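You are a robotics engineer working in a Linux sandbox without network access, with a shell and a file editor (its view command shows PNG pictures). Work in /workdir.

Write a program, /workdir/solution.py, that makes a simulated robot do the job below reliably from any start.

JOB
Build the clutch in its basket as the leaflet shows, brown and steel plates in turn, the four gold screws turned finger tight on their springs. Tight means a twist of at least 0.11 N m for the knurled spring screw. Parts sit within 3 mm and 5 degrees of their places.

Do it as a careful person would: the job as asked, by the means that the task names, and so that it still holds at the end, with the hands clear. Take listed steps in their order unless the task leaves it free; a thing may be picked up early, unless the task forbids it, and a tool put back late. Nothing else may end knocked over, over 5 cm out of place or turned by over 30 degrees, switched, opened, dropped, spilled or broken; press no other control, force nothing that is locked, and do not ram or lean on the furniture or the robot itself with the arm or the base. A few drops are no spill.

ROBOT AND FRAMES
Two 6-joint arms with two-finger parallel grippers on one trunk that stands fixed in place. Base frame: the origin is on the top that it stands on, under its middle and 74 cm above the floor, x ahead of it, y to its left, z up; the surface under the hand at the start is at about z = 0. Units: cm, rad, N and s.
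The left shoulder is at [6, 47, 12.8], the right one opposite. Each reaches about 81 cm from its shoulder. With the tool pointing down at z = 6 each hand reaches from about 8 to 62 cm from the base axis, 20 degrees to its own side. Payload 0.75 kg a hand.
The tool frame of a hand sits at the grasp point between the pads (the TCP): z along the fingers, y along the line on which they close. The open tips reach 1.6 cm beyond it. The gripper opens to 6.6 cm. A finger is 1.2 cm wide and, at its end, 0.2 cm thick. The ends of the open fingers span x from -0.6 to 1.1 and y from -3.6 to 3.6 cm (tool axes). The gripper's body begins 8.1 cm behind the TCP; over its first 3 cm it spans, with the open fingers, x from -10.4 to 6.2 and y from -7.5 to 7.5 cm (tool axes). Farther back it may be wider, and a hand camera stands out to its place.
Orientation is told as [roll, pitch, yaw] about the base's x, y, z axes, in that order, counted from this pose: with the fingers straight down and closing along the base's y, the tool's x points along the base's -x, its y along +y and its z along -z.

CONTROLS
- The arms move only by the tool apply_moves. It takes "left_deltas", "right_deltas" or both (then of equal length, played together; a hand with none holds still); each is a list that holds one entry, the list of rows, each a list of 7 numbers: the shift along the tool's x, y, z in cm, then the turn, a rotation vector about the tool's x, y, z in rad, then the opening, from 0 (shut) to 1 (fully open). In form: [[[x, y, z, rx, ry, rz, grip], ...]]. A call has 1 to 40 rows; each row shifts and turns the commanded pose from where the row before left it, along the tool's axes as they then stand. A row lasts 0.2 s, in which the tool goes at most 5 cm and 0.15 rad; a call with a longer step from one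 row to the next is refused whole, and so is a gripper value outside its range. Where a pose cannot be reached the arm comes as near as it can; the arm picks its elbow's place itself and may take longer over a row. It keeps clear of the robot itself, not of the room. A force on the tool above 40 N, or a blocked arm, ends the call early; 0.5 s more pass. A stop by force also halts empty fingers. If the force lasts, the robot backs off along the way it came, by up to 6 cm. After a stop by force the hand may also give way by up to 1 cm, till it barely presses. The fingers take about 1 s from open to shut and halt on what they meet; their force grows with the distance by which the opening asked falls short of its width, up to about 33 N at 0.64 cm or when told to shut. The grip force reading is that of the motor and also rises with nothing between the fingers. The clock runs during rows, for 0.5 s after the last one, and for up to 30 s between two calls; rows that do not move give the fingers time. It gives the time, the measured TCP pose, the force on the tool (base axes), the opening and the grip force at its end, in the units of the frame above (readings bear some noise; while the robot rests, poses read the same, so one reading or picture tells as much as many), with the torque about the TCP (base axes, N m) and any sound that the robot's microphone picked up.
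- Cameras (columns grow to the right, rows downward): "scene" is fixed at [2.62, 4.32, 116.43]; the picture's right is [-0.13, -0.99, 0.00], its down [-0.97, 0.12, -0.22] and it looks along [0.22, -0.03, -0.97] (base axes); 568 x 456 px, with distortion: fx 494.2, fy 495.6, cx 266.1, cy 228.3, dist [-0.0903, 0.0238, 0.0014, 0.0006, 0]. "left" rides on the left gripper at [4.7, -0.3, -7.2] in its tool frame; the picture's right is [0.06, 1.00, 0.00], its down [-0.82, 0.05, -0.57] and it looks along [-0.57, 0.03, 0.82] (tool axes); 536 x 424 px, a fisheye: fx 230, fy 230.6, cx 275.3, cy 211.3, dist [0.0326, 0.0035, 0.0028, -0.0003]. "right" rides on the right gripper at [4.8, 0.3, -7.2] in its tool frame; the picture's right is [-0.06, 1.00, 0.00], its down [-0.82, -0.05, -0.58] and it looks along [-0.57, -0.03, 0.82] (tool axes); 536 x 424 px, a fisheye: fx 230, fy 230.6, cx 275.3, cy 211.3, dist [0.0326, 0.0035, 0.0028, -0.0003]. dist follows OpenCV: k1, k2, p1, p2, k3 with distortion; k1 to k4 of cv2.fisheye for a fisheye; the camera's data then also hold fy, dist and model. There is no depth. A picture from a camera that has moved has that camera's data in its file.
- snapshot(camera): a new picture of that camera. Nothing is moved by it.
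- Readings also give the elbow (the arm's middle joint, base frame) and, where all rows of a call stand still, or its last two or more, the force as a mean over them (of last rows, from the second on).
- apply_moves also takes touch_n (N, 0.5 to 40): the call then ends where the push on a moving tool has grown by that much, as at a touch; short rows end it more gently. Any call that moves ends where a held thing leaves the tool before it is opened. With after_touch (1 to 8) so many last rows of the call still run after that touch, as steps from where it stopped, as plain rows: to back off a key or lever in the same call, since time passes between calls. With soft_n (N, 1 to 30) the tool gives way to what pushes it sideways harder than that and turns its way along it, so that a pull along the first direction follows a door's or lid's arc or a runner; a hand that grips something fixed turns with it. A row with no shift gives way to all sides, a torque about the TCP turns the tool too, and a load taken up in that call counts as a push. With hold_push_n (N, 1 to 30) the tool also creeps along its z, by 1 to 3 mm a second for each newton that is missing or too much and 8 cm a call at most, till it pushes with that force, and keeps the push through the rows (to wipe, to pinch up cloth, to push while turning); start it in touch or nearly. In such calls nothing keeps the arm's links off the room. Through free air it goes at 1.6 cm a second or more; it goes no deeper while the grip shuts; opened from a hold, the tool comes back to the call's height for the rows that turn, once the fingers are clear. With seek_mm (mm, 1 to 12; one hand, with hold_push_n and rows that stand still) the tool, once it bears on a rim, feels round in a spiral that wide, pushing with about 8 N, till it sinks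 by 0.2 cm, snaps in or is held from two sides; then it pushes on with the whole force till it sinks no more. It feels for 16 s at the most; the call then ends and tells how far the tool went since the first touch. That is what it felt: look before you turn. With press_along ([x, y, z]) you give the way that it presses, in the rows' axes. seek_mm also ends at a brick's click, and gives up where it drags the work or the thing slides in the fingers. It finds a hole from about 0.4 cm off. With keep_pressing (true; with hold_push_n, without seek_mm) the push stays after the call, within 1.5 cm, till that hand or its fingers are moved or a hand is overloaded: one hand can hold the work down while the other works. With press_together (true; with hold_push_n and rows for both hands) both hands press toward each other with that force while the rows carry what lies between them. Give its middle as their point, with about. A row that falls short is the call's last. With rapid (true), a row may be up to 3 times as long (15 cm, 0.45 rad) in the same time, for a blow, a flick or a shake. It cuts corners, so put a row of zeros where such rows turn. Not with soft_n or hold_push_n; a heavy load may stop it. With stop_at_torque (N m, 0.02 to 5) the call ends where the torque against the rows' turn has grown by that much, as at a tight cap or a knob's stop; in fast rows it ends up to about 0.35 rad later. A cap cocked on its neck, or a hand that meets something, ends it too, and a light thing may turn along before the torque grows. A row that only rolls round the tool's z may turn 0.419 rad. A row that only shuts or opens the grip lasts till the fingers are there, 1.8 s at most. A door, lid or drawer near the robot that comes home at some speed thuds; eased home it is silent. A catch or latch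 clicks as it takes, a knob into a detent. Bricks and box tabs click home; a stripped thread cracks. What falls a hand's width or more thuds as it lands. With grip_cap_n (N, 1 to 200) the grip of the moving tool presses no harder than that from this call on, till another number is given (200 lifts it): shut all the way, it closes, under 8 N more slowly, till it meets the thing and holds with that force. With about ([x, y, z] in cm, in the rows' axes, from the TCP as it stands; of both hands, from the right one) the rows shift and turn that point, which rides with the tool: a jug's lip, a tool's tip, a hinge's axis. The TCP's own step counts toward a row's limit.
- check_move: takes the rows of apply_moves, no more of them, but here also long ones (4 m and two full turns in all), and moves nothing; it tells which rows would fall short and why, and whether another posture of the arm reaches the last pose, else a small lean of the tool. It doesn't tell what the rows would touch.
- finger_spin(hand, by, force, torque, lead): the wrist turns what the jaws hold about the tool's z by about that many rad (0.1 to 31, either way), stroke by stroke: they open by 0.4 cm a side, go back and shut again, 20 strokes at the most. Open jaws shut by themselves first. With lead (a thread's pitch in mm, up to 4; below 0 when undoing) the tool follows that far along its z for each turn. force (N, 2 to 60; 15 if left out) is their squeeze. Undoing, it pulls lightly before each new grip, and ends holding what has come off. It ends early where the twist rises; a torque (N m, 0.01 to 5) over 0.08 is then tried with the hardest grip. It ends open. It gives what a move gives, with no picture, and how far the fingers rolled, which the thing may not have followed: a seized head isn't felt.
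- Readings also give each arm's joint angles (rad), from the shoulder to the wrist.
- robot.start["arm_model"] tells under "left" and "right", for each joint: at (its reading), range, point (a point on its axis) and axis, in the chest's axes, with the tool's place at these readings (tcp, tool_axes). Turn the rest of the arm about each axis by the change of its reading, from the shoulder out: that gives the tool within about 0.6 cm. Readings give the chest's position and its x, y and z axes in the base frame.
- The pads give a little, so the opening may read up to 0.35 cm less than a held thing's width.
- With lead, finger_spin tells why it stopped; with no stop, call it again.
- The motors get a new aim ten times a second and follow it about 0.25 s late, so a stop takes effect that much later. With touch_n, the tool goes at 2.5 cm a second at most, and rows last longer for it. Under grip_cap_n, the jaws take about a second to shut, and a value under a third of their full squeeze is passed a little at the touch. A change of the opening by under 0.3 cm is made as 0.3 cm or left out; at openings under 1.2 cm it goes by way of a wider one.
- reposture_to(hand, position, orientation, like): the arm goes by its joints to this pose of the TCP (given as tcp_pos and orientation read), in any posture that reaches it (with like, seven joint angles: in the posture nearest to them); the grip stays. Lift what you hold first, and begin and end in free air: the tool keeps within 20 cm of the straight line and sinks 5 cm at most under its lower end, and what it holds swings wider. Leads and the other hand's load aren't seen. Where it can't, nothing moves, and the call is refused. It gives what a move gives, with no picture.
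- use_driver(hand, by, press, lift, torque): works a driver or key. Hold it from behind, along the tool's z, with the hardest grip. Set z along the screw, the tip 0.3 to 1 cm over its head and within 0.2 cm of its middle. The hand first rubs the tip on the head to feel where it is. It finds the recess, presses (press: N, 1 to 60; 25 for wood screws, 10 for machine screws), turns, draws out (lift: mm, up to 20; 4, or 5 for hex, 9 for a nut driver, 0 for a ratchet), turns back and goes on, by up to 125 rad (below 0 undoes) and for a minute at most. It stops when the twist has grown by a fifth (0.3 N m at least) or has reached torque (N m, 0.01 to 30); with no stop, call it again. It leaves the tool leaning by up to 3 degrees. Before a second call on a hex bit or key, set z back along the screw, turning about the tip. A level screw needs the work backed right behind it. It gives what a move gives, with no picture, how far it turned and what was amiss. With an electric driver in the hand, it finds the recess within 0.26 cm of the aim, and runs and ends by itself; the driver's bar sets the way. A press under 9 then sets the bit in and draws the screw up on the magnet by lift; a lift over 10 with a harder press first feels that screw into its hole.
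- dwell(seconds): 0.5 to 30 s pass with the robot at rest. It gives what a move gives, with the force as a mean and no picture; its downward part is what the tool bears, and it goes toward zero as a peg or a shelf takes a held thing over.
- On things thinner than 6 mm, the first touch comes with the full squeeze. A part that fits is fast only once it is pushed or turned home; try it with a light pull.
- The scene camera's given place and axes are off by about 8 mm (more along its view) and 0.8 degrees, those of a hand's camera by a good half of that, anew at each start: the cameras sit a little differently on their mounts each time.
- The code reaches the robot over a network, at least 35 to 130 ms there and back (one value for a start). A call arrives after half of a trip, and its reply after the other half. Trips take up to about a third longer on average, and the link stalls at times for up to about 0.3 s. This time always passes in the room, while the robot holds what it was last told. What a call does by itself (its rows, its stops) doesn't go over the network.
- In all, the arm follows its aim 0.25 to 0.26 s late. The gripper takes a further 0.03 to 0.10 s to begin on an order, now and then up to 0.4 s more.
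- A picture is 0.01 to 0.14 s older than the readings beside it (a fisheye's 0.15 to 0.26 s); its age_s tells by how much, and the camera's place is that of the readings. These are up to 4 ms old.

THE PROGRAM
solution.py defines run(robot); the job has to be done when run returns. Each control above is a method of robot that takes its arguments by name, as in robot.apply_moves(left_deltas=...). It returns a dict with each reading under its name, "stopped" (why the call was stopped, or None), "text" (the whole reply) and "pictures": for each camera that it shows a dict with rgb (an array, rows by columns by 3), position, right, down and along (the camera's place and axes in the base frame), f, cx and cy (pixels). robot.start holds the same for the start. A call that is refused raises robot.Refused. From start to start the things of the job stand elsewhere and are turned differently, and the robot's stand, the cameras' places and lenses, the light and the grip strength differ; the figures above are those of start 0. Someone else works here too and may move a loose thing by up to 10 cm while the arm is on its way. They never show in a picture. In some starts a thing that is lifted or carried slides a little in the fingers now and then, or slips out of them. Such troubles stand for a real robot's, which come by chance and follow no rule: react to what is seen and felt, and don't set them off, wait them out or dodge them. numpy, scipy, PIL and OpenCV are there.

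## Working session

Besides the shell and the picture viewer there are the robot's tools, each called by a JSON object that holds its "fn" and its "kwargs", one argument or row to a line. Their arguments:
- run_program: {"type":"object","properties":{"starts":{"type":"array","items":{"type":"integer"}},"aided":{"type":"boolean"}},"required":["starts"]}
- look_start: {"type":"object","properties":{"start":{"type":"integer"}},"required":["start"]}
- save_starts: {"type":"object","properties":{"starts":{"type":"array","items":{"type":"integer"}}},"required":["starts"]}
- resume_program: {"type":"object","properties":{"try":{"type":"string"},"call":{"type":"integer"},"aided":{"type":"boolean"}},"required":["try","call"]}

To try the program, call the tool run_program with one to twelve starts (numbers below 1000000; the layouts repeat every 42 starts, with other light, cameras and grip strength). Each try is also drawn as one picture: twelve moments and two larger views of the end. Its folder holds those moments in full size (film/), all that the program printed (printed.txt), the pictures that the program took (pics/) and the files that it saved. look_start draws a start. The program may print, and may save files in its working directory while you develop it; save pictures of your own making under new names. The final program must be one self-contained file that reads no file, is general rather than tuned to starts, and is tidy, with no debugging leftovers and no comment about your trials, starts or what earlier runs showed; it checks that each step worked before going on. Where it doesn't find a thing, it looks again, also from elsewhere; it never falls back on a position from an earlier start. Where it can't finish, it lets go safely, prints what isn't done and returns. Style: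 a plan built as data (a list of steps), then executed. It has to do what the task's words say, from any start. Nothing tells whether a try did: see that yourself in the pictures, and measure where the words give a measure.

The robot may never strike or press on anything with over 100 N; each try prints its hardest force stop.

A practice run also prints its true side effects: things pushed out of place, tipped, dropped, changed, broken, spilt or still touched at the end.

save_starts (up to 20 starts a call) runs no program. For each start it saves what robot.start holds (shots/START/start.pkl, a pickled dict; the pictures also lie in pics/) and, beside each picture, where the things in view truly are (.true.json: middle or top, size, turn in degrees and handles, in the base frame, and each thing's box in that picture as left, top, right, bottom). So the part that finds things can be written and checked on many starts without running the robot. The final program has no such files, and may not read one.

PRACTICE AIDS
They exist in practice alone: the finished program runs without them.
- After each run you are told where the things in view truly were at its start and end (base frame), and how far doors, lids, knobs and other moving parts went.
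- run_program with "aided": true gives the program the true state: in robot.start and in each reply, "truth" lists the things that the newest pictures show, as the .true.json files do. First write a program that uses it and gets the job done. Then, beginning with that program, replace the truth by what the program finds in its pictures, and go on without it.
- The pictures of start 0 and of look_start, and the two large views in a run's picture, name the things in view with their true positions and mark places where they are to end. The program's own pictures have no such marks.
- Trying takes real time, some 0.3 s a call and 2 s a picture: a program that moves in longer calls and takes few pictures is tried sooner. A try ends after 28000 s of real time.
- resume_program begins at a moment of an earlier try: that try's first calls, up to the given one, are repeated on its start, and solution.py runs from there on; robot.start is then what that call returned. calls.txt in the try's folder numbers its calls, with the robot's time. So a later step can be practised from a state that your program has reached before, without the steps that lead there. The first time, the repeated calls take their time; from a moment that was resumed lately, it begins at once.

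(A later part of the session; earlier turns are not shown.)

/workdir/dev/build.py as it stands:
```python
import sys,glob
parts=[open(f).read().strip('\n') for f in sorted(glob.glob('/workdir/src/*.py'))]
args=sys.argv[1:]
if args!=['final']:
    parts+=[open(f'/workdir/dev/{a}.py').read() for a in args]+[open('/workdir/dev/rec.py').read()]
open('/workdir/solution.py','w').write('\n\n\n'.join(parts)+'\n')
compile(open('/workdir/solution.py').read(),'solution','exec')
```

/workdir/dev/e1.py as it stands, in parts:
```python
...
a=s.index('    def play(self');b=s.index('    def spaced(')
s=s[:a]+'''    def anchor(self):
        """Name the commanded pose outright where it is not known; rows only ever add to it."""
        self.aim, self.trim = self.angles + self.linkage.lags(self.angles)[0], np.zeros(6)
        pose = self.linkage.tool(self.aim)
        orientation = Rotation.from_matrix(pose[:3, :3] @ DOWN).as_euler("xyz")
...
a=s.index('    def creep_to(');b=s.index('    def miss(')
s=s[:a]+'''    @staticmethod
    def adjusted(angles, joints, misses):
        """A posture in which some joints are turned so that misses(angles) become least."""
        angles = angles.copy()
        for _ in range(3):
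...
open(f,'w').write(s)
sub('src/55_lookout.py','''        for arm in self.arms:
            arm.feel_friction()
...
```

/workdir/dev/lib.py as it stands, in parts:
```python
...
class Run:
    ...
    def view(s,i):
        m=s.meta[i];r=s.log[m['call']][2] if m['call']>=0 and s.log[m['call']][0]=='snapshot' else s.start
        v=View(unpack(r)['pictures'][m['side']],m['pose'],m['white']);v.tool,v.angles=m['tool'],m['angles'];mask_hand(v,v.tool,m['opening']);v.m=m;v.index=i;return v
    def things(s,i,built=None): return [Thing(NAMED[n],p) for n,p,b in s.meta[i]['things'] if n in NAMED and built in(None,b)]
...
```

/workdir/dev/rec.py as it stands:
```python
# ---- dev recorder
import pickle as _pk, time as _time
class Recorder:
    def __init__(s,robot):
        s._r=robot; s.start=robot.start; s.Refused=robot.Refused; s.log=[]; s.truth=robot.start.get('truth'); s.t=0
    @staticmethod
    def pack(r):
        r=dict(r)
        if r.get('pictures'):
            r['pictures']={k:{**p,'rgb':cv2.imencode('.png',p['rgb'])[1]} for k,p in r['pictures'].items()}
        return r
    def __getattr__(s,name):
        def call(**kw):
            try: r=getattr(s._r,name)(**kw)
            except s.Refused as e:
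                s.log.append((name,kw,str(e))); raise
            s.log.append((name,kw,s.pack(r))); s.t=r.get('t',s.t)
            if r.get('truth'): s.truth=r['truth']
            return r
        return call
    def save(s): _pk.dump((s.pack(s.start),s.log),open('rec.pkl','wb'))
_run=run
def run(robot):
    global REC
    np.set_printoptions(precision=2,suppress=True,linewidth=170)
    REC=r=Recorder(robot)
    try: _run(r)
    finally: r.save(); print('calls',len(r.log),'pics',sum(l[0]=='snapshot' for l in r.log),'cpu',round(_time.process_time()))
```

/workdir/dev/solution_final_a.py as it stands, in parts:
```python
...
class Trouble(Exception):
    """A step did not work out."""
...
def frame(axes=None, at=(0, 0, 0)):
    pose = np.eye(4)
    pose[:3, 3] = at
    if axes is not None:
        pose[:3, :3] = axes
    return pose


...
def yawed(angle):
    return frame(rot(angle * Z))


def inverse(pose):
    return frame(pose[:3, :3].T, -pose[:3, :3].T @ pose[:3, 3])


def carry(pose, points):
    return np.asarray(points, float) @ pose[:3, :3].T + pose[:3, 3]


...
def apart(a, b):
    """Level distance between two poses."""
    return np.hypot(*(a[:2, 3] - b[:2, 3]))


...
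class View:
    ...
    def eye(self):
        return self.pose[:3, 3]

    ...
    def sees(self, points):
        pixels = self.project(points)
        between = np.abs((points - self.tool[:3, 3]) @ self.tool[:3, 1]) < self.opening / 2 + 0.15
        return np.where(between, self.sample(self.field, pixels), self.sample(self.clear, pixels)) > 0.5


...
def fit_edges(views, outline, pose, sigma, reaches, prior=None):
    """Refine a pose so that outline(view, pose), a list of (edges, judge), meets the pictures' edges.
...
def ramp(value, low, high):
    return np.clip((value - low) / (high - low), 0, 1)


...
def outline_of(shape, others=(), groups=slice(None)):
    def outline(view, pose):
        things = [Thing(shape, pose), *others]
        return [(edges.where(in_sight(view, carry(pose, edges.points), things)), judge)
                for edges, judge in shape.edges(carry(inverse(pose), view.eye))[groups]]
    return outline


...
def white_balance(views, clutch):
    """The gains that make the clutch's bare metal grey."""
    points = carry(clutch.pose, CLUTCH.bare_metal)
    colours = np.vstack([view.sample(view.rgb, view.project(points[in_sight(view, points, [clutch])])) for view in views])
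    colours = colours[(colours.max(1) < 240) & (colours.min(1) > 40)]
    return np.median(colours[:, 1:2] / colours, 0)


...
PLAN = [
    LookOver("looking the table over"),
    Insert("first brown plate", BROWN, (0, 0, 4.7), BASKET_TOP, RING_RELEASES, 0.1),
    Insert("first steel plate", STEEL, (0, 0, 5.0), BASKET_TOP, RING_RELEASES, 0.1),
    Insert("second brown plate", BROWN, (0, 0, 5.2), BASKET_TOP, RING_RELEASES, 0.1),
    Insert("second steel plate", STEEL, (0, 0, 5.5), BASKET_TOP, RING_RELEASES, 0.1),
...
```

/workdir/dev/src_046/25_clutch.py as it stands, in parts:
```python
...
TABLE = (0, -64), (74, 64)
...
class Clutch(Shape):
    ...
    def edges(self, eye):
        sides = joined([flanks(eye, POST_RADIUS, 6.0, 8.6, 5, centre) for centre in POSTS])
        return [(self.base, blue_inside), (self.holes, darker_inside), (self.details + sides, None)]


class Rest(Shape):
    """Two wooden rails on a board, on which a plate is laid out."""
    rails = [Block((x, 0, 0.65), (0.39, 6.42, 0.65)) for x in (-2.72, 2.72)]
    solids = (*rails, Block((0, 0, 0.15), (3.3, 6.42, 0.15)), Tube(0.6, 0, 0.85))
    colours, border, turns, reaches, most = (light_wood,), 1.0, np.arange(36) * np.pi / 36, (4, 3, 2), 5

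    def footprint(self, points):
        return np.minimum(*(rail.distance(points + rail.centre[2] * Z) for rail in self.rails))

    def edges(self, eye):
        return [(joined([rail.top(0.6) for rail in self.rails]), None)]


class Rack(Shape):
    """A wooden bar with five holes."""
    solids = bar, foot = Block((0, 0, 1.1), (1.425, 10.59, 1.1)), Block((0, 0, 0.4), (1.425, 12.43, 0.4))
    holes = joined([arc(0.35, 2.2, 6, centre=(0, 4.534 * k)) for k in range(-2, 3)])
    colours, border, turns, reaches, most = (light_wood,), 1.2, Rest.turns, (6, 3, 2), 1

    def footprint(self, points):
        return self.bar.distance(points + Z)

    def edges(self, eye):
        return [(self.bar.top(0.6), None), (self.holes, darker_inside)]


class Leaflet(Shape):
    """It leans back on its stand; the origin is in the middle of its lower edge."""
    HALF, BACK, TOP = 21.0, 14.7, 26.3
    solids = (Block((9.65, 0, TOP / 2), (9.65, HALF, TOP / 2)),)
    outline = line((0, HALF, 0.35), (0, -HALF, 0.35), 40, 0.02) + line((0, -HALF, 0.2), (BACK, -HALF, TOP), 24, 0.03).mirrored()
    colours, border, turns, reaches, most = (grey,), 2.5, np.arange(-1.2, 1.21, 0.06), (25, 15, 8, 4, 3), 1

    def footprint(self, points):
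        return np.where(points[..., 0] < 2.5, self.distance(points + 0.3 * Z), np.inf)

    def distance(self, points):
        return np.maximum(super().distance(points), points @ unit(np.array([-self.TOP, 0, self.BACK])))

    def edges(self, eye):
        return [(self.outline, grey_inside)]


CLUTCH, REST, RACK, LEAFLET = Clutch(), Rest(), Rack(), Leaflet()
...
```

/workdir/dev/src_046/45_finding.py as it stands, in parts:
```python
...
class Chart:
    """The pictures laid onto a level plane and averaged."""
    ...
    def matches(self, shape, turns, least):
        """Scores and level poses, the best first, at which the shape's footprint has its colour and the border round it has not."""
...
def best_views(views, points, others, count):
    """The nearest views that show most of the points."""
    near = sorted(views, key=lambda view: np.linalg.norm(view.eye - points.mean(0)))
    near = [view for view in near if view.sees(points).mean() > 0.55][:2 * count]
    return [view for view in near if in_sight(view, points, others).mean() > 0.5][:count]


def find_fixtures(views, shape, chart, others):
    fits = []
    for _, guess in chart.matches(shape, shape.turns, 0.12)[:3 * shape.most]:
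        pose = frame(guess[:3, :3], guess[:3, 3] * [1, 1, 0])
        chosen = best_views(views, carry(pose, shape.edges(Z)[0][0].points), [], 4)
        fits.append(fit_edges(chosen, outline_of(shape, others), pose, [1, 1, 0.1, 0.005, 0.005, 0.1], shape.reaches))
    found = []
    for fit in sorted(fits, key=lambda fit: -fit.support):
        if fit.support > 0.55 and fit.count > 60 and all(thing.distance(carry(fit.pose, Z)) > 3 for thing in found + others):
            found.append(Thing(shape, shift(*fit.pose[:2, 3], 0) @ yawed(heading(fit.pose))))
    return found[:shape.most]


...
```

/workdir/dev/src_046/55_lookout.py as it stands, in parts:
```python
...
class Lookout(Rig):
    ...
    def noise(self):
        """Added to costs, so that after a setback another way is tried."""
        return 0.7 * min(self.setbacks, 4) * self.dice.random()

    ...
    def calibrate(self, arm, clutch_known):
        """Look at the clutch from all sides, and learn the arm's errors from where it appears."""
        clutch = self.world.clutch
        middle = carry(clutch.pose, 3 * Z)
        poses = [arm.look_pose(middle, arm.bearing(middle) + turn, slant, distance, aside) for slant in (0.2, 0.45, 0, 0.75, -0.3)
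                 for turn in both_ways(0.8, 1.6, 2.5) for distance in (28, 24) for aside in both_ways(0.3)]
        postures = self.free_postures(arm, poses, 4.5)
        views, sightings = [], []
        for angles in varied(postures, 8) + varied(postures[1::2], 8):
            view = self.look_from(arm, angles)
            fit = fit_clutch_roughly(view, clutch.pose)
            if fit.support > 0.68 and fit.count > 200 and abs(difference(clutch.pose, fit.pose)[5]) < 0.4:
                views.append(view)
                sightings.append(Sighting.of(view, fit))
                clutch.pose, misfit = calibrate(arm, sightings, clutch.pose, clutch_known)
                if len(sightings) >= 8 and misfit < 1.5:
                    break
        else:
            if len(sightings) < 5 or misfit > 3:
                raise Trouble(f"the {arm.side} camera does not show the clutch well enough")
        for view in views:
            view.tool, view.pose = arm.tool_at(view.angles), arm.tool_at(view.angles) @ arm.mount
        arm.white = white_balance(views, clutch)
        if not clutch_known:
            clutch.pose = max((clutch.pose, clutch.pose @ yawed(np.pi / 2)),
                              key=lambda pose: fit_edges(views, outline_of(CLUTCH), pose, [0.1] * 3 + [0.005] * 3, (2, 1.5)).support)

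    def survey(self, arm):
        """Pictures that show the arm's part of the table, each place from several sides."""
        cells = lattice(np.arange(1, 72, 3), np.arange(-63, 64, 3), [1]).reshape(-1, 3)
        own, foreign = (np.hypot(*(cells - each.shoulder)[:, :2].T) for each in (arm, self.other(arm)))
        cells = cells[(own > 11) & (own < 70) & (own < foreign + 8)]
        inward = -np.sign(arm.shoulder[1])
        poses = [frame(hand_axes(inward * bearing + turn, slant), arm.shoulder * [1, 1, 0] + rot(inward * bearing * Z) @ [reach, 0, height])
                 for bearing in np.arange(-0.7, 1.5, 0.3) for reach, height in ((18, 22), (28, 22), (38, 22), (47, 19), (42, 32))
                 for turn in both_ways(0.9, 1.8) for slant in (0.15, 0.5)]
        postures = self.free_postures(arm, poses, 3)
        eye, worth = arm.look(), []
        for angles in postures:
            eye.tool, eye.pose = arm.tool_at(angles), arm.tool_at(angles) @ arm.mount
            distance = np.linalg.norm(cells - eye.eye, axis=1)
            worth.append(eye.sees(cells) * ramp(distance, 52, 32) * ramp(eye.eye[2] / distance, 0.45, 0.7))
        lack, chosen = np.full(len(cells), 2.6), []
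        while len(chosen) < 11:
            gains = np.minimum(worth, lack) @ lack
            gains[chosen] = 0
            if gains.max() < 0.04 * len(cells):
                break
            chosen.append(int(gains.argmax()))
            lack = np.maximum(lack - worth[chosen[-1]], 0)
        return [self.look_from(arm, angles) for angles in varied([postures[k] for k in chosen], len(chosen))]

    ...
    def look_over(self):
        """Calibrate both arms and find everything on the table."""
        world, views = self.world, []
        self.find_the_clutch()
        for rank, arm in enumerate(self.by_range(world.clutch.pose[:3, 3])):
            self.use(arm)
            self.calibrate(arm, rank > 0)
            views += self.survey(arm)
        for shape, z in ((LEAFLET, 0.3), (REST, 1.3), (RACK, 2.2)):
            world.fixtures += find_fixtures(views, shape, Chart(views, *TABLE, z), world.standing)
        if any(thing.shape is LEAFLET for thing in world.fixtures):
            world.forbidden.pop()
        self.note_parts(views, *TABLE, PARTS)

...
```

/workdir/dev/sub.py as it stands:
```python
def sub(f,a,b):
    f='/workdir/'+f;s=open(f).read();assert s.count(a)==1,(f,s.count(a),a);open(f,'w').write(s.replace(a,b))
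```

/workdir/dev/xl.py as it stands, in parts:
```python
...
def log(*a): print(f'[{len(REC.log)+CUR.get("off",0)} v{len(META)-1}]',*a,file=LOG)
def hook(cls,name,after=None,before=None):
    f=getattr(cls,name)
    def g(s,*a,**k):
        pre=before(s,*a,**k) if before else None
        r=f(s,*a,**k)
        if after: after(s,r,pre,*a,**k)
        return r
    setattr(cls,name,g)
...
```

```bash
cd /workdir; cp -r src dev/src_050; cat dev/sub.py; cat > dev/e.py <<'E'
from sub import sub
sub('src/45_finding.py','''def find_fixtures(views, shape, chart, others):
    fits = []
    for _, guess in chart.matches(shape, shape.turns, 0.12)[:3 * shape.most]:
        pose = frame(guess[:3, :3], guess[:3, 3] * [1, 1, 0])
        chosen = best_views(views, carry(pose, shape.edges(Z)[0][0].points), [], 4)
        fits.append(fit_edges(chosen, outline_of(shape, others), pose, [1, 1, 0.1, 0.005, 0.005, 0.1], shape.reaches))
    found = []
    for fit in sorted(fits, key=lambda fit: -fit.support):
        if fit.support > 0.55 and fit.count > 60''','''def over_table(points):
    return np.abs(np.clip(points[:, :2], *TABLE) - points[:, :2]).max() < 6


def find_fixtures(views, shape, chart, others):
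    """The things of a shape that stand on the table beside the others."""
    outline = shape.edges(Z)[0][0].points
    guesses = [frame(guess[:3, :3], guess[:3, 3] * [1, 1, 0]) for _, guess in chart.matches(shape, shape.turns, 0.12)]
    fits, found = [], []
    for pose in [guess for guess in guesses if over_table(carry(guess, outline))][:3 * shape.most]:
        chosen = best_views(views, carry(pose, outline), [], 4)
        fits.append(fit_edges(chosen, outline_of(shape, others), pose, [1, 1, 0.1, 0.005, 0.005, 0.1], shape.reaches))
    for fit in sorted(fits, key=lambda fit: -fit.support):
        if fit.support > shape.least_support and fit.count > 60''')
sub('src/25_clutch.py','''    colours, border, turns, reaches, most = (light_wood,), 1.0, np.arange(36) * np.pi / 36, (4, 3, 2), 5''',
'''    colours, border, turns, reaches, least_support, most = (light_wood,), 1.0, np.arange(36) * np.pi / 36, (4, 3, 2), 0.55, 5''')
sub('src/25_clutch.py','''    colours, border, turns, reaches, most = (light_wood,), 1.2, Rest.turns, (6, 3, 2), 1''',
'''    colours, border, turns, reaches, least_support, most = (light_wood,), 1.2, Rest.turns, (6, 3, 2), 0.55, 1''')
sub('src/25_clutch.py','''    colours, border, turns, reaches, most = (grey,), 2.5, np.arange(-1.2, 1.21, 0.06), (25, 15, 8, 4, 3), 1''',
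'''    colours, border, turns, reaches, least_support, most = (grey,), 2.5, np.arange(-1.2, 1.21, 0.06), (25, 15, 8, 4, 3), 0.35, 1''')
sub('src/55_lookout.py','''        if any(thing.shape is LEAFLET for thing in world.fixtures):
            world.forbidden.pop()
''','''            if not any(thing.shape is LEAFLET for thing in world.fixtures):
                raise Trouble("the leaflet is nowhere to be seen")
        world.forbidden.pop()
''')
sub('src/55_lookout.py','''        arm.white = white_balance(views, clutch)''','''        arm.white = arm.white * white_balance(views, clutch)''')
sub('src/55_lookout.py','''ramp(eye.eye[2] / distance, 0.45, 0.7))''','''ramp(eye.eye[2] / distance, 0.45, 0.7) / (1 + 0.2 * self.noise()))''')
E
python dev/e.py; diff -r src dev/src_050 | head -80
cat > dev/t47.py <<'E'
from lib import *
import os
for d in sorted(glob.glob('/workdir/runs/0[3-5]*/'))[int(sys.argv[1])::2]:
    try:
        if not (os.path.exists(d+'rec.pkl') and os.path.exists(d+'meta.pkl')): continue
        L=open(d+'log.txt').read()
        if 'looking the table over' not in L: continue
        last=int(L.split('] loose')[0].split(' v')[-1])
        r=Run(os.path.basename(d[:-1]))
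    except Exception as e: print(d,e);continue
    idx=[i for i in range(last+1) if not np.allclose(r.meta[i]['white'],1)]
    idx=[i for i in idx if i-1 in idx and r.meta[i-1]['side']==r.meta[i]['side']]
    views=[r.view(i) for i in idx]
    th=r.things(last+1);others=[t for t in th if t.shape is CLUTCH];cl=others[0]
    out=[]
    for shape,z in ((LEAFLET,0.3),(REST,1.3),(RACK,2.2)):
        f=find_fixtures(views,shape,Chart(views,*TABLE,z),others);others+=f
        old=[t for t in th if t.shape is shape]
        out.append(f'{len(f)}/{len(old)} %.2f'%max(min(apart(a.pose,b.pose) for b in old) for a in f))
    sup=[fit_edges([v for v in views if v.sees(carry(cl.pose,[[0,0,5.]]))[0] and np.linalg.norm(v.eye-cl.pose[:3,3])<36][:8],outline_of(CLUTCH),p,[.1]*3+[.005]*3,(2,1.5)).support for p in (cl.pose,cl.pose@yawed(np.pi/2))]
    rests=sorted(np.round((inverse(r.W)@t.pose)[:2,3],1).tolist() for t in others if t.shape is REST)
    print(os.path.basename(d[:-1]),' | '.join(out),'yaw',np.round(sup,2),rests,flush=True)
E
cd dev; (timeout 550 python t47.py 0 > /tmp/f0.txt 2>&1 &) ; timeout 550 python t47.py 1 > /tmp/f1.txt 2>&1; sleep 10; cat /tmp/f0.txt /tmp/f1.txt | sort
```

```text
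def sub(f,a,b):
    f='/workdir/'+f;s=open(f).read();assert s.count(a)==1,(f,s.count(a),a);open(f,'w').write(s.replace(a,b))
diff -r src/25_clutch.py dev/src_050/25_clutch.py
50c50
<     colours, border, turns, reaches, least_support, most = (light_wood,), 1.0, np.arange(36) * np.pi / 36, (4, 3, 2), 0.55, 5
---
>     colours, border, turns, reaches, most = (light_wood,), 1.0, np.arange(36) * np.pi / 36, (4, 3, 2), 5
63c63
<     colours, border, turns, reaches, least_support, most = (light_wood,), 1.2, Rest.turns, (6, 3, 2), 0.55, 1
---
>     colours, border, turns, reaches, most = (light_wood,), 1.2, Rest.turns, (6, 3, 2), 1
77c77
<     colours, border, turns, reaches, least_support, most = (grey,), 2.5, np.arange(-1.2, 1.21, 0.06), (25, 15, 8, 4, 3), 0.35, 1
---
>     colours, border, turns, reaches, most = (grey,), 2.5, np.arange(-1.2, 1.21, 0.06), (25, 15, 8, 4, 3), 1
diff -r src/45_finding.py dev/src_050/45_finding.py
42,45d41
< def over_table(points):
<     return np.abs(np.clip(points[:, :2], *TABLE) - points[:, :2]).max() < 6
< 
< 
47,52c43,46
<     """The things of a shape that stand on the table beside the others."""
<     outline = shape.edges(Z)[0][0].points
<     guesses = [frame(guess[:3, :3], guess[:3, 3] * [1, 1, 0]) for _, guess in chart.matches(shape, shape.turns, 0.12)]
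<     fits, found = [], []
<     for pose in [guess for guess in guesses if over_table(carry(guess, outline))][:3 * shape.most]:
<         chosen = best_views(views, carry(pose, outline), [], 4)
---
>     fits = []
>     for _, guess in chart.matches(shape, shape.turns, 0.12)[:3 * shape.most]:
>         pose = frame(guess[:3, :3], guess[:3, 3] * [1, 1, 0])
>         chosen = best_views(views, carry(pose, shape.edges(Z)[0][0].points), [], 4)
53a48
>     found = []
55c50
<         if fit.support > shape.least_support and fit.count > 60 and all(thing.distance(carry(fit.pose, Z)) > 3 for thing in found + others):
---
>         if fit.support > 0.55 and fit.count > 60 and all(thing.distance(carry(fit.pose, Z)) > 3 for thing in found + others):
diff -r src/55_lookout.py dev/src_050/55_lookout.py
68c68
<         arm.white = arm.white * white_balance(views, clutch)
---
>         arm.white = white_balance(views, clutch)
87c87
<             worth.append(eye.sees(cells) * ramp(distance, 52, 32) * ramp(eye.eye[2] / distance, 0.45, 0.7) / (1 + 0.2 * self.noise()))
---
>             worth.append(eye.sees(cells) * ramp(distance, 52, 32) * ramp(eye.eye[2] / distance, 0.45, 0.7))
149,151c149,150
<             if not any(thing.shape is LEAFLET for thing in world.fixtures):
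<                 raise Trouble("the leaflet is nowhere to be seen")
<         world.forbidden.pop()
---
>         if any(thing.shape is LEAFLET for thing in world.fixtures):
>             world.forbidden.pop()
038_start2100 1/1 0.00 | 5/5 0.00 | 1/1 0.00 yaw [0.89 0.84] [[28.5, 19.0], [28.5, 35.0], [28.6, -35.0], [28.6, -19.0], [44.6, 19.0]]
038_start2143 1/1 0.00 | 5/5 0.00 | 1/1 0.00 yaw [0.87 0.83] [[23.4, 40.0], [23.5, -30.0], [23.5, -14.0], [23.5, 24.0], [39.5, 24.1]]
038_start2186 1/1 0.00 | 5/5 0.00 | 1/1 0.00 yaw [0.86 0.8 ] [[28.5, -35.0], [28.5, -19.0], [28.5, 19.0], [28.5, 35.0], [44.6, 19.0]]
038_start2273 1/1 0.00 | 5/5 0.00 | 1/1 0.00 yaw [0.86 0.8 ] [[23.5, -35.0], [23.5, -19.0], [23.5, 19.0], [23.5, 35.0], [39.6, 19.0]]
038_start2316 1/1 0.00 | 5/5 0.00 | 1/1 0.00 yaw [0.9  0.85] [[28.5, -35.0], [28.5, -19.0], [28.5, 19.0], [28.6, 34.9], [44.6, 19.0]]
038_start2359 1/1 0.00 | 5/5 0.00 | 1/1 0.00 yaw [0.83 0.79] [[23.4, 24.0], [23.4, 40.0], [23.5, -30.0], [23.5, -14.0], [39.5, 24.0]]
040_start174571 1/1 0.00 | 5/5 0.00 | 1/1 0.00 yaw [0.82 0.77] [[28.5, -45.0], [28.5, -29.0], [28.5, 9.0], [28.5, 25.0], [44.5, 8.9]]
040_start45 1/1 0.00 | 5/5 0.00 | 1/1 0.00 yaw [0.88 0.83] [[23.5, -9.0], [23.5, 45.0], [23.6, -25.0], [23.6, 29.0], [39.6, 29.0]]
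040_start60 1/1 0.00 | 5/5 0.00 | 1/1 0.00 yaw [0.89 0.84] [[23.5, -45.1], [23.5, -29.0], [23.5, 9.0], [23.5, 24.9], [39.5, 9.0]]
040_start61 1/1 0.00 | 5/5 0.00 | 1/1 0.00 yaw [0.91 0.87] [[28.5, -45.0], [28.5, -29.0], [28.5, 9.0], [28.5, 25.0], [44.5, 9.0]]
040_start70 1/1 0.00 | 5/5 0.00 | 1/1 0.00 yaw [0.93 0.89] [[28.5, -30.0], [28.5, -14.0], [28.5, 24.0], [28.5, 40.0], [44.5, 24.0]]
040_start81 1/1 0.00 | 5/5 0.00 | 1/1 0.00 yaw [0.86 0.81] [[28.5, -14.0], [28.5, 24.0], [28.5, 40.0], [28.6, -30.0], [44.5, 24.0]]
043_start308488 1/1 0.00 | 5/5 0.00 | 1/1 0.00 yaw [0.88 0.82] [[28.5, -35.0], [28.5, -19.0], [28.5, 18.9], [28.5, 35.0], [44.6, 18.9]]
043_start68310 1/1 0.00 | 5/5 0.00 | 1/1 0.00 yaw [0.91 0.83] [[23.5, -45.0], [23.5, -29.0], [23.6, 8.9], [23.6, 24.9], [39.6, 8.9]]
044_start5001 1/1 0.00 | 5/5 0.00 | 1/1 0.00 yaw [0.93 0.86] [[23.4, 28.9], [23.4, 45.1], [23.5, -8.9], [23.6, -24.9], [39.5, 28.9]]
044_start5002 1/1 0.00 | 5/5 0.00 | 1/1 0.00 yaw [0.83 0.78] [[28.5, -35.0], [28.5, -19.0], [28.5, 19.0], [28.6, 35.0], [44.6, 19.0]]
044_start5004 1/1 0.00 | 5/5 0.00 | 1/1 0.00 yaw [0.87 0.81] [[28.5, -35.0], [28.5, -19.0], [28.5, 19.0], [28.5, 35.0], [44.5, 19.0]]
044_start5009 1/1 0.00 | 5/5 0.00 | 1/1 0.00 yaw [0.87 0.81] [[28.4, 19.0], [28.4, 35.0], [28.5, -19.0], [28.6, -35.0], [44.4, 19.0]]
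044_start5011 1/1 0.00 | 5/5 0.00 | 1/1 0.00 yaw [0.85 0.77] [[23.5, -40.0], [23.5, -24.0], [23.5, 14.0], [23.5, 30.0], [39.4, 14.0]]
044_start5017 1/1 0.00 | 5/5 0.00 | 1/1 0.00 yaw [0.91 0.84] [[28.5, 9.0], [28.5, 24.9], [28.6, -45.0], [28.6, -28.9], [44.5, 9.0]]
046_start5001 1/1 0.00 | 5/5 0.00 | 1/1 0.00 yaw [0.92 0.86] [[23.4, 45.0], [23.5, -9.0], [23.6, -24.9], [23.6, 28.9], [39.5, 28.9]]
046_start5004 1/1 0.00 | 5/5 0.00 | 1/1 0.00 yaw [0.87 0.81] [[28.5, -35.0], [28.5, -19.0], [28.5, 19.0], [28.5, 35.0], [44.5, 19.0]]
046_start5009 1/1 0.00 | 5/5 0.00 | 1/1 0.00 yaw [0.87 0.82] [[28.5, 19.0], [28.5, 35.0], [28.6, -19.0], [28.7, -35.0], [44.5, 19.0]]
046_start5011 1/1 0.00 | 5/5 0.00 | 1/1 0.00 yaw [0.89 0.84] [[23.5, -40.0], [23.5, -24.0], [23.5, 13.9], [23.5, 30.0], [39.5, 13.9]]
046_start5017 1/1 0.00 | 5/5 0.00 | 1/1 0.00 yaw [0.93 0.86] [[28.4, 25.0], [28.5, -29.0], [28.5, 8.9], [28.6, -45.0], [44.5, 9.1]]
046_start5019 1/1 0.00 | 5/5 0.00 | 1/1 0.00 yaw [0.79 0.74] [[28.4, 14.0], [28.4, 30.0], [28.5, -24.0], [28.6, -40.0], [44.5, 14.0]]
047_start29404 1/1 0.00 | 5/5 0.00 | 1/1 0.00 yaw [0.87 0.81] [[28.5, -35.0], [28.5, -19.0], [28.5, 19.0], [28.5, 35.0], [44.5, 19.0]]
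047_start29703 1/1 0.00 | 5/5 0.00 | 1/1 0.00 yaw [0.92 0.88] [[28.5, -35.0], [28.5, -19.0], [28.5, 19.0], [28.5, 35.0], [44.5, 19.0]]
047_start30002 1/1 0.00 | 5/5 0.00 | 1/1 0.00 yaw [0.84 0.8 ] [[28.5, 19.0], [28.5, 35.0], [28.6, -35.0], [28.6, -19.0], [44.5, 18.9]]
047_start30299 1/1 0.00 | 5/5 0.00 | 1/1 0.00 yaw [0.85 0.8 ] [[23.5, -30.0], [23.6, -14.0], [23.6, 24.0], [23.6, 40.0], [39.6, 23.9]]
047_start30598 1/1 0.00 | 5/5 0.00 | 1/1 0.00 yaw [0.88 0.83] [[28.5, -35.0], [28.5, -19.0], [28.5, 19.0], [28.6, 35.0], [44.6, 19.0]]
047_start30893 1/1 0.00 | 5/5 0.00 | 1/1 0.00 yaw [0.9  0.81] [[23.5, -25.0], [23.5, -9.0], [23.5, 29.0], [23.5, 45.0], [39.5, 29.0]]
048_start31188 1/1 0.00 | 5/5 0.00 | 1/1 0.00 yaw [0.89 0.84] [[23.5, -39.9], [23.5, -24.0], [23.5, 13.9], [23.5, 30.0], [39.5, 13.9]]
048_start31483 1/1 0.00 | 5/5 0.00 | 1/1 0.00 yaw [0.88 0.84] [[23.5, 24.0], [23.5, 40.0], [23.6, -30.0], [23.6, -14.0], [39.6, 24.0]]
048_start31778 1/1 0.00 | 5/5 0.00 | 1/1 0.00 yaw [0.79 0.75] [[23.4, 23.9], [23.5, -29.9], [23.5, -13.9], [23.5, 40.0], [39.5, 24.0]]
048_start32077 1/1 0.00 | 5/5 0.00 | 1/1 0.00 yaw [0.92 0.85] [[28.5, -40.0], [28.5, -24.0], [28.5, 14.0], [28.5, 30.0], [44.6, 13.9]]
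048_start32372 1/1 0.00 | 5/5 0.00 | 1/1 0.00 yaw [0.88 0.84] [[23.5, 13.9], [23.5, 30.0], [23.6, -40.0], [23.6, -24.0], [39.5, 13.9]]
048_start32668 1/1 0.00 | 5/5 0.00 | 1/1 0.00 yaw [0.9  0.85] [[23.5, -30.0], [23.5, -14.1], [23.5, 24.0], [23.5, 40.0], [39.5, 23.9]]
049_start32964 1/1 0.00 | 5/5 0.00 | 1/1 0.00 yaw [0.89 0.83] [[23.5, -19.1], [23.5, 18.9], [23.5, 35.0], [23.6, -35.0], [39.5, 19.0]]
049_start33260 1/1 0.00 | 5/5 0.00 | 1/1 0.00 yaw [0.88 0.84] [[23.5, 40.0], [23.6, -30.0], [23.6, -14.0], [23.6, 24.0], [39.5, 24.0]]
049_start33557 1/1 0.00 | 5/5 0.00 | 1/1 0.00 yaw [0.94 0.88] [[23.4, -30.0], [23.5, -13.9], [23.5, 23.9], [23.5, 39.9], [39.6, 23.9]]
049_start33810 1/1 0.00 | 5/5 0.00 | 1/1 0.00 yaw [0.88 0.81] [[28.5, -35.0], [28.5, -18.9], [28.5, 19.0], [28.5, 35.0], [44.5, 19.0]]
049_start34105 1/1 0.00 | 5/5 0.00 | 1/1 0.00 yaw [0.87 0.81] [[23.5, 24.0], [23.5, 40.0], [23.6, -30.0], [23.6, -14.0], [39.5, 24.0]]
049_start34400 1/1 0.00 | 5/5 0.00 | 1/1 0.00 yaw [0.92 0.87] [[28.5, -35.0], [28.5, -18.9], [28.5, 19.0], [28.5, 35.0], [44.5, 19.0]]
051_start35290 1/1 0.00 | 5/5 0.00 | 1/1 0.00 yaw [0.83 0.77] [[23.4, -30.0], [23.5, -14.0], [23.5, 23.9], [23.6, 40.0], [39.5, 24.0]]
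```

```bash
cd /workdir; cat > dev/xstop.py <<'E'
def _stop(s,step):
    if PLAN.index(step)>=3: raise Trouble('dev stop')
hook(Builder,'carry_out',None,_stop)
_fx=find_fixtures
def find_fixtures(views,shape,chart,others):
    r=_fx(views,shape,chart,others);log('fixtures',type(shape).__name__,len(views),'views',[np.round(t.pose[:2,3],1) for t in r],[np.round(a.white,3) for a in CUR['B'].arms])
    if not CUR.get('missed'): CUR['missed']=1;return []
    return r
E
python dev/build.py xbase xexp xl xstop
```

```text
(no output)
```

{"fn": "run_program", "kwargs": {
  "starts": [35290,5009],
  "aided": true
}}

```text
start 35290: the program ran to its end; ended at 623 s after 381 calls; force stops 0; side effects: none; picture: runs/052_start35290/film.png
truly, at the start (base frame, cm): brown friction plate middle [23.5, 24.0, 1.5], turned -90.0 degrees; steel clutch plate middle [29.2, -10.6, 1.0], turned -90.0 degrees; brown friction plate middle [23.5, 40.0, 1.5], turned -90.0 degrees; steel clutch plate middle [14.8, -31.9, 0.3], turned -61.0 degrees; brown friction plate middle [39.5, 24.0, 1.5], turned -90.0 degrees; clutch lifter middle [40.7, -1.2, 1.7], turned -5.0 degrees; pressure plate middle [43.1, 45.0, 1.3], turned 142.0 degrees; green clutch spring middle [45.6, 4.3, 1.2], turned -155.0 degrees; green clutch spring middle [46.5, -1.5, 1.2], turned -153.0 degrees; green clutch spring middle [48.3, -26.2, 1.2], turned 104.0 degrees; green clutch spring middle [12.1, 0.1, 1.2], turned 160.0 degrees; knurled spring screw middle [44.6, -10.2, 1.4], turned 167.0 degrees; knurled spring screw middle [47.5, -39.7, 1.2], turned -106.0 degrees; knurled spring screw middle [6.5, -31.5, 1.2], turned 146.0 degrees; knurled spring screw middle [47.3, -30.8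, 1.2], turned 161.0 degrees; leaflet middle [62.9, -2.8, 13.3], turned -90.0 degrees
truly, at the end (base frame, cm): brown friction plate middle [28.0, 5.0, 4.8], turned 90.0 degrees; steel clutch plate middle [28.0, 5.1, 5.0], turned -30.0 degrees; brown friction plate middle [23.5, 40.0, 1.5], turned -90.0 degrees; steel clutch plate middle [14.8, -31.9, 0.3], turned -61.0 degrees; brown friction plate middle [39.5, 24.0, 1.5], turned -90.0 degrees; clutch lifter middle [40.7, -1.2, 1.7], turned -5.0 degrees; pressure plate middle [43.1, 45.0, 1.3], turned 142.0 degrees; green clutch spring middle [45.6, 4.3, 1.2], turned -155.0 degrees; green clutch spring middle [46.5, -1.5, 1.2], turned -153.0 degrees; green clutch spring middle [48.3, -26.2, 1.2], turned 104.0 degrees; green clutch spring middle [12.1, 0.1, 1.2], turned 160.0 degrees; knurled spring screw middle [44.6, -10.2, 1.4], turned 167.0 degrees; knurled spring screw middle [47.5, -39.7, 1.2], turned -106.0 degrees; knurled spring screw middle [6.5, -31.5, 1.2], turned 146.0 degrees
looking the table over: the leaflet is nowhere to be seen
first brown plate: the left arm was stopped: stopped in row 20 (left hand): the held thing left the tool; the commanded pose is now the measured one
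first brown plate: the brown plate is not in its place
Stopped: dev stop. Not done: second brown plate, second steel plate, third brown plate, lifter, pressure plate, spring 1, spring 2, spring 3, spring 4, screw 1, tightening screw 1, screw 2, tightening screw 2, screw 3, tightening screw 3, screw 4, tightening screw 4.
t 622.5 MB 569
calls 381 pics 115 cpu 65

start 5009: the program ran to its end; ended at 480 s after 316 calls; force stops 0; side effects: none; picture: runs/052_start5009/film.png
truly, at the start (base frame, cm): brown friction plate middle [28.5, 19.0, 1.5], turned -90.0 degrees; steel clutch plate middle [20.9, -16.0, 0.8], turned -114.0 degrees; brown friction plate middle [28.5, 35.0, 1.5], turned -90.0 degrees; steel clutch plate middle [27.1, -34.6, 1.4], turned -90.0 degrees; brown friction plate middle [44.5, 19.0, 1.5], turned -90.0 degrees; clutch lifter middle [46.1, -5.0, 1.7], turned -33.0 degrees; pressure plate middle [42.9, 37.6, 1.3], turned -3.0 degrees; green clutch spring middle [42.4, -26.0, 1.2], turned -75.0 degrees; green clutch spring middle [52.9, -14.8, 1.2], turned 9.0 degrees; green clutch spring middle [40.5, -32.2, 1.2], turned 127.0 degrees; green clutch spring middle [37.2, -37.1, 1.2], turned 96.0 degrees; knurled spring screw middle [27.3, -42.2, 1.2], turned 25.0 degrees; knurled spring screw middle [26.0, -18.5, 2.4], turned 61.0 degrees; knurled spring screw middle [19.5, -24.2, 1.0], turned -54.0 degrees; knurled spring screw middle [45.3, -12.4, 1.2], turned 57.0 degrees; leaflet middle [66.6, 3.2, 13.3], turned -89.0 degrees
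truly, at the end (base frame, cm): brown friction plate middle [32.9, 0.0, 4.8], turned -180.0 degrees; steel clutch plate middle [20.9, -16.0, 0.8], turned -114.0 degrees; brown friction plate middle [28.5, 35.0, 1.5], turned -90.0 degrees; steel clutch plate middle [33.0, 0.0, 5.0], turned -90.0 degrees; brown friction plate middle [44.5, 19.0, 1.5], turned -90.0 degrees; clutch lifter middle [46.1, -5.0, 1.7], turned -33.0 degrees; pressure plate middle [42.9, 37.6, 1.3], turned -3.0 degrees; green clutch spring middle [42.4, -26.0, 1.2], turned -75.0 degrees; green clutch spring middle [52.9, -14.8, 1.2], turned 9.0 degrees; green clutch spring middle [40.5, -32.2, 1.2], turned 127.0 degrees; green clutch spring middle [37.2, -37.1, 1.2], turned 96.0 degrees; knurled spring screw middle [27.3, -42.2, 1.2], turned 25.0 degrees; knurled spring screw middle [26.0, -18.5, 2.4], turned 61.0 degrees; knurled spring screw middle [19.5, -24.2, 1.0], turned -54.0 degrees; knurled spring screw middle [45.3, -12.4, 1.2], turned 57.0 degrees
looking the table over: the leaflet is nowhere to be seen
Stopped: dev stop. Not done: second brown plate, second steel plate, third brown plate, lifter, pressure plate, spring 1, spring 2, spring 3, spring 4, screw 1, tightening screw 1, screw 2, tightening screw 2, screw 3, tightening screw 3, screw 4, tightening screw 4.
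t 480.2 MB 565
calls 316 pics 100 cpu 41
```

```bash
cd /workdir; grep -hE "fixtures|TROUBLE|locate|fallen" runs/052_*/log.txt | cut -c1-260; python dev/build.py final; cp solution.py dev/solution_final_b.py; grep -c . solution.py; grep -nE "pickle|truth|open\(" solution.py; python - <<'E'
for s in (36500,36801,37096,37391,37690,37991,38290,38589,38884,39181,39478,39775): print(s,s%42,end='; ')
E
```

```text
[122 v41] fixtures Leaflet 22 views [array([52.9, -2.2])] [array([1.01, 1.  , 0.98]), array([1., 1., 1.])]
[122 v41] TROUBLE the leaflet is nowhere to be seen in ['g', 'g', 'carry_out', 'advance', 'look_over'] 
[250 v84] fixtures Leaflet 22 views [array([53. , -2.1])] [array([1.01, 1.  , 0.98]), array([1., 1., 1.])]
[250 v84] fixtures Rest 22 views [array([ 23.5, -29.7]), array([ 23.3, -13.7]), array([22.8, 40.3]), array([22.9, 24.3]), array([39. , 24.4])] [array([1.01, 1.  , 0.98]), array([1., 1., 1.])]
[250 v84] fixtures Rack 22 views [array([ 42.6, -21.4])] [array([1.01, 1.  , 0.98]), array([1., 1., 1.])]
[250 v84] loose [('pressu', 42.3, 45.5, 0.7), ('brown ', 39.0, 24.4, 1.4), ('brown ', 22.9, 24.3, 1.5), ('brown ', 22.8, 40.3, 1.5), ('steel ', 14.9, -31.7, 0.3), ('steel ', 28.9, -10.2, 0.9), ('spring', 45.2, 4.9, 1.4), ('spring', 48.4, -25.6, 1.2), ('spring'
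[257 v86] locate brown plate [23.  24.3  1.5] score 0.89 truth err [ 0.1 -0.1 -0.3] tilt 0/0 yaw -90
[271 v88] TROUBLE the left arm was stopped: stopped in row 20 (left hand): the held thing left the tool; the commanded pose is now the measured one in ['g', 'insert', 'travel', 'follow', 'play'] [9] max 0.85 n97
[288 v92] TROUBLE the brown plate is not in its place in ['g', 'g', 'carry_out', 'advance', 'confirm'] 0.57 0.55 0.53 0.50 0.50 0.52 0.53 n116
[311 v98] fallen brown plate 6 views score 0.81 [ 1.  -0.5  6.9] truth err [-0.1 -0.1  0.2] tilt 0/0 yaw -179
[317 v100] locate brown plate [28.6  4.9  6.9] score 0.85 truth err [-0.3 -0.4 -0.1] tilt 0/0 yaw -179
[352 v108] locate steel plate [ 29.1 -10.1   0.8] score 0.92 truth err [ 0.5  0.9 -1.6] tilt 9/10 yaw -90
[380 v114] TROUBLE dev stop in ['run', 'run', 'run', 'g', '_stop'] 0.80 0.80 0.70 0.50 0.46 0.44 n91
[122 v41] fixtures Leaflet 22 views [array([57.9,  4. ])] [array([0.97, 1.  , 1.08]), array([1.  , 1.  , 1.05])]
[122 v41] TROUBLE the leaflet is nowhere to be seen in ['g', 'g', 'carry_out', 'advance', 'look_over'] 
[246 v83] fixtures Leaflet 22 views [array([57.9,  4. ])] [array([0.97, 1.  , 1.08]), array([1.  , 1.  , 1.05])]
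[246 v83] fixtures Rest 22 views [array([ 29.8, -18.4]), array([29.2, 19.5]), array([28.9, 35.5]), array([45.2, 19.8]), array([ 30. , -34.5])] [array([0.97, 1.  , 1.08]), array([1.  , 1.  , 1.05])]
[246 v83] fixtures Rack 22 views [array([ 49. , -26.1])] [array([0.97, 1.  , 1.08]), array([1.  , 1.  , 1.05])]
[246 v83] loose [('pressu', 43.3, 38.4, 0.7), ('brown ', 45.2, 19.8, 1.4), ('brown ', 29.0, 35.5, 1.5), ('brown ', 29.2, 19.5, 1.3), ('steel ', 22.1, -15.5, 0.8), ('steel ', 28.6, -34.1, 1.4), ('spring', 42.1, -31.5, 1.2), ('spring', 54.2, -13.8, 1.3), ('sprin
[254 v85] locate brown plate [29.2 19.6  1.5] score 0.87 truth err [0.3 0.2 0.2] tilt 0/0 yaw -90
[288 v93] locate steel plate [ 28.6 -34.1   1.4] score 0.92 truth err [ 0.3 -0.2  0. ] tilt 0/1 yaw -90
[315 v99] TROUBLE dev stop in ['run', 'run', 'run', 'g', '_stop'] 0.85 0.85 0.65 0.50 0.50 0.51 n92
2080
36500 2; 36801 9; 37096 10; 37391 11; 37690 16; 37991 23; 38290 28; 38589 33; 38884 34; 39181 37; 39478 40; 39775 1; 
```

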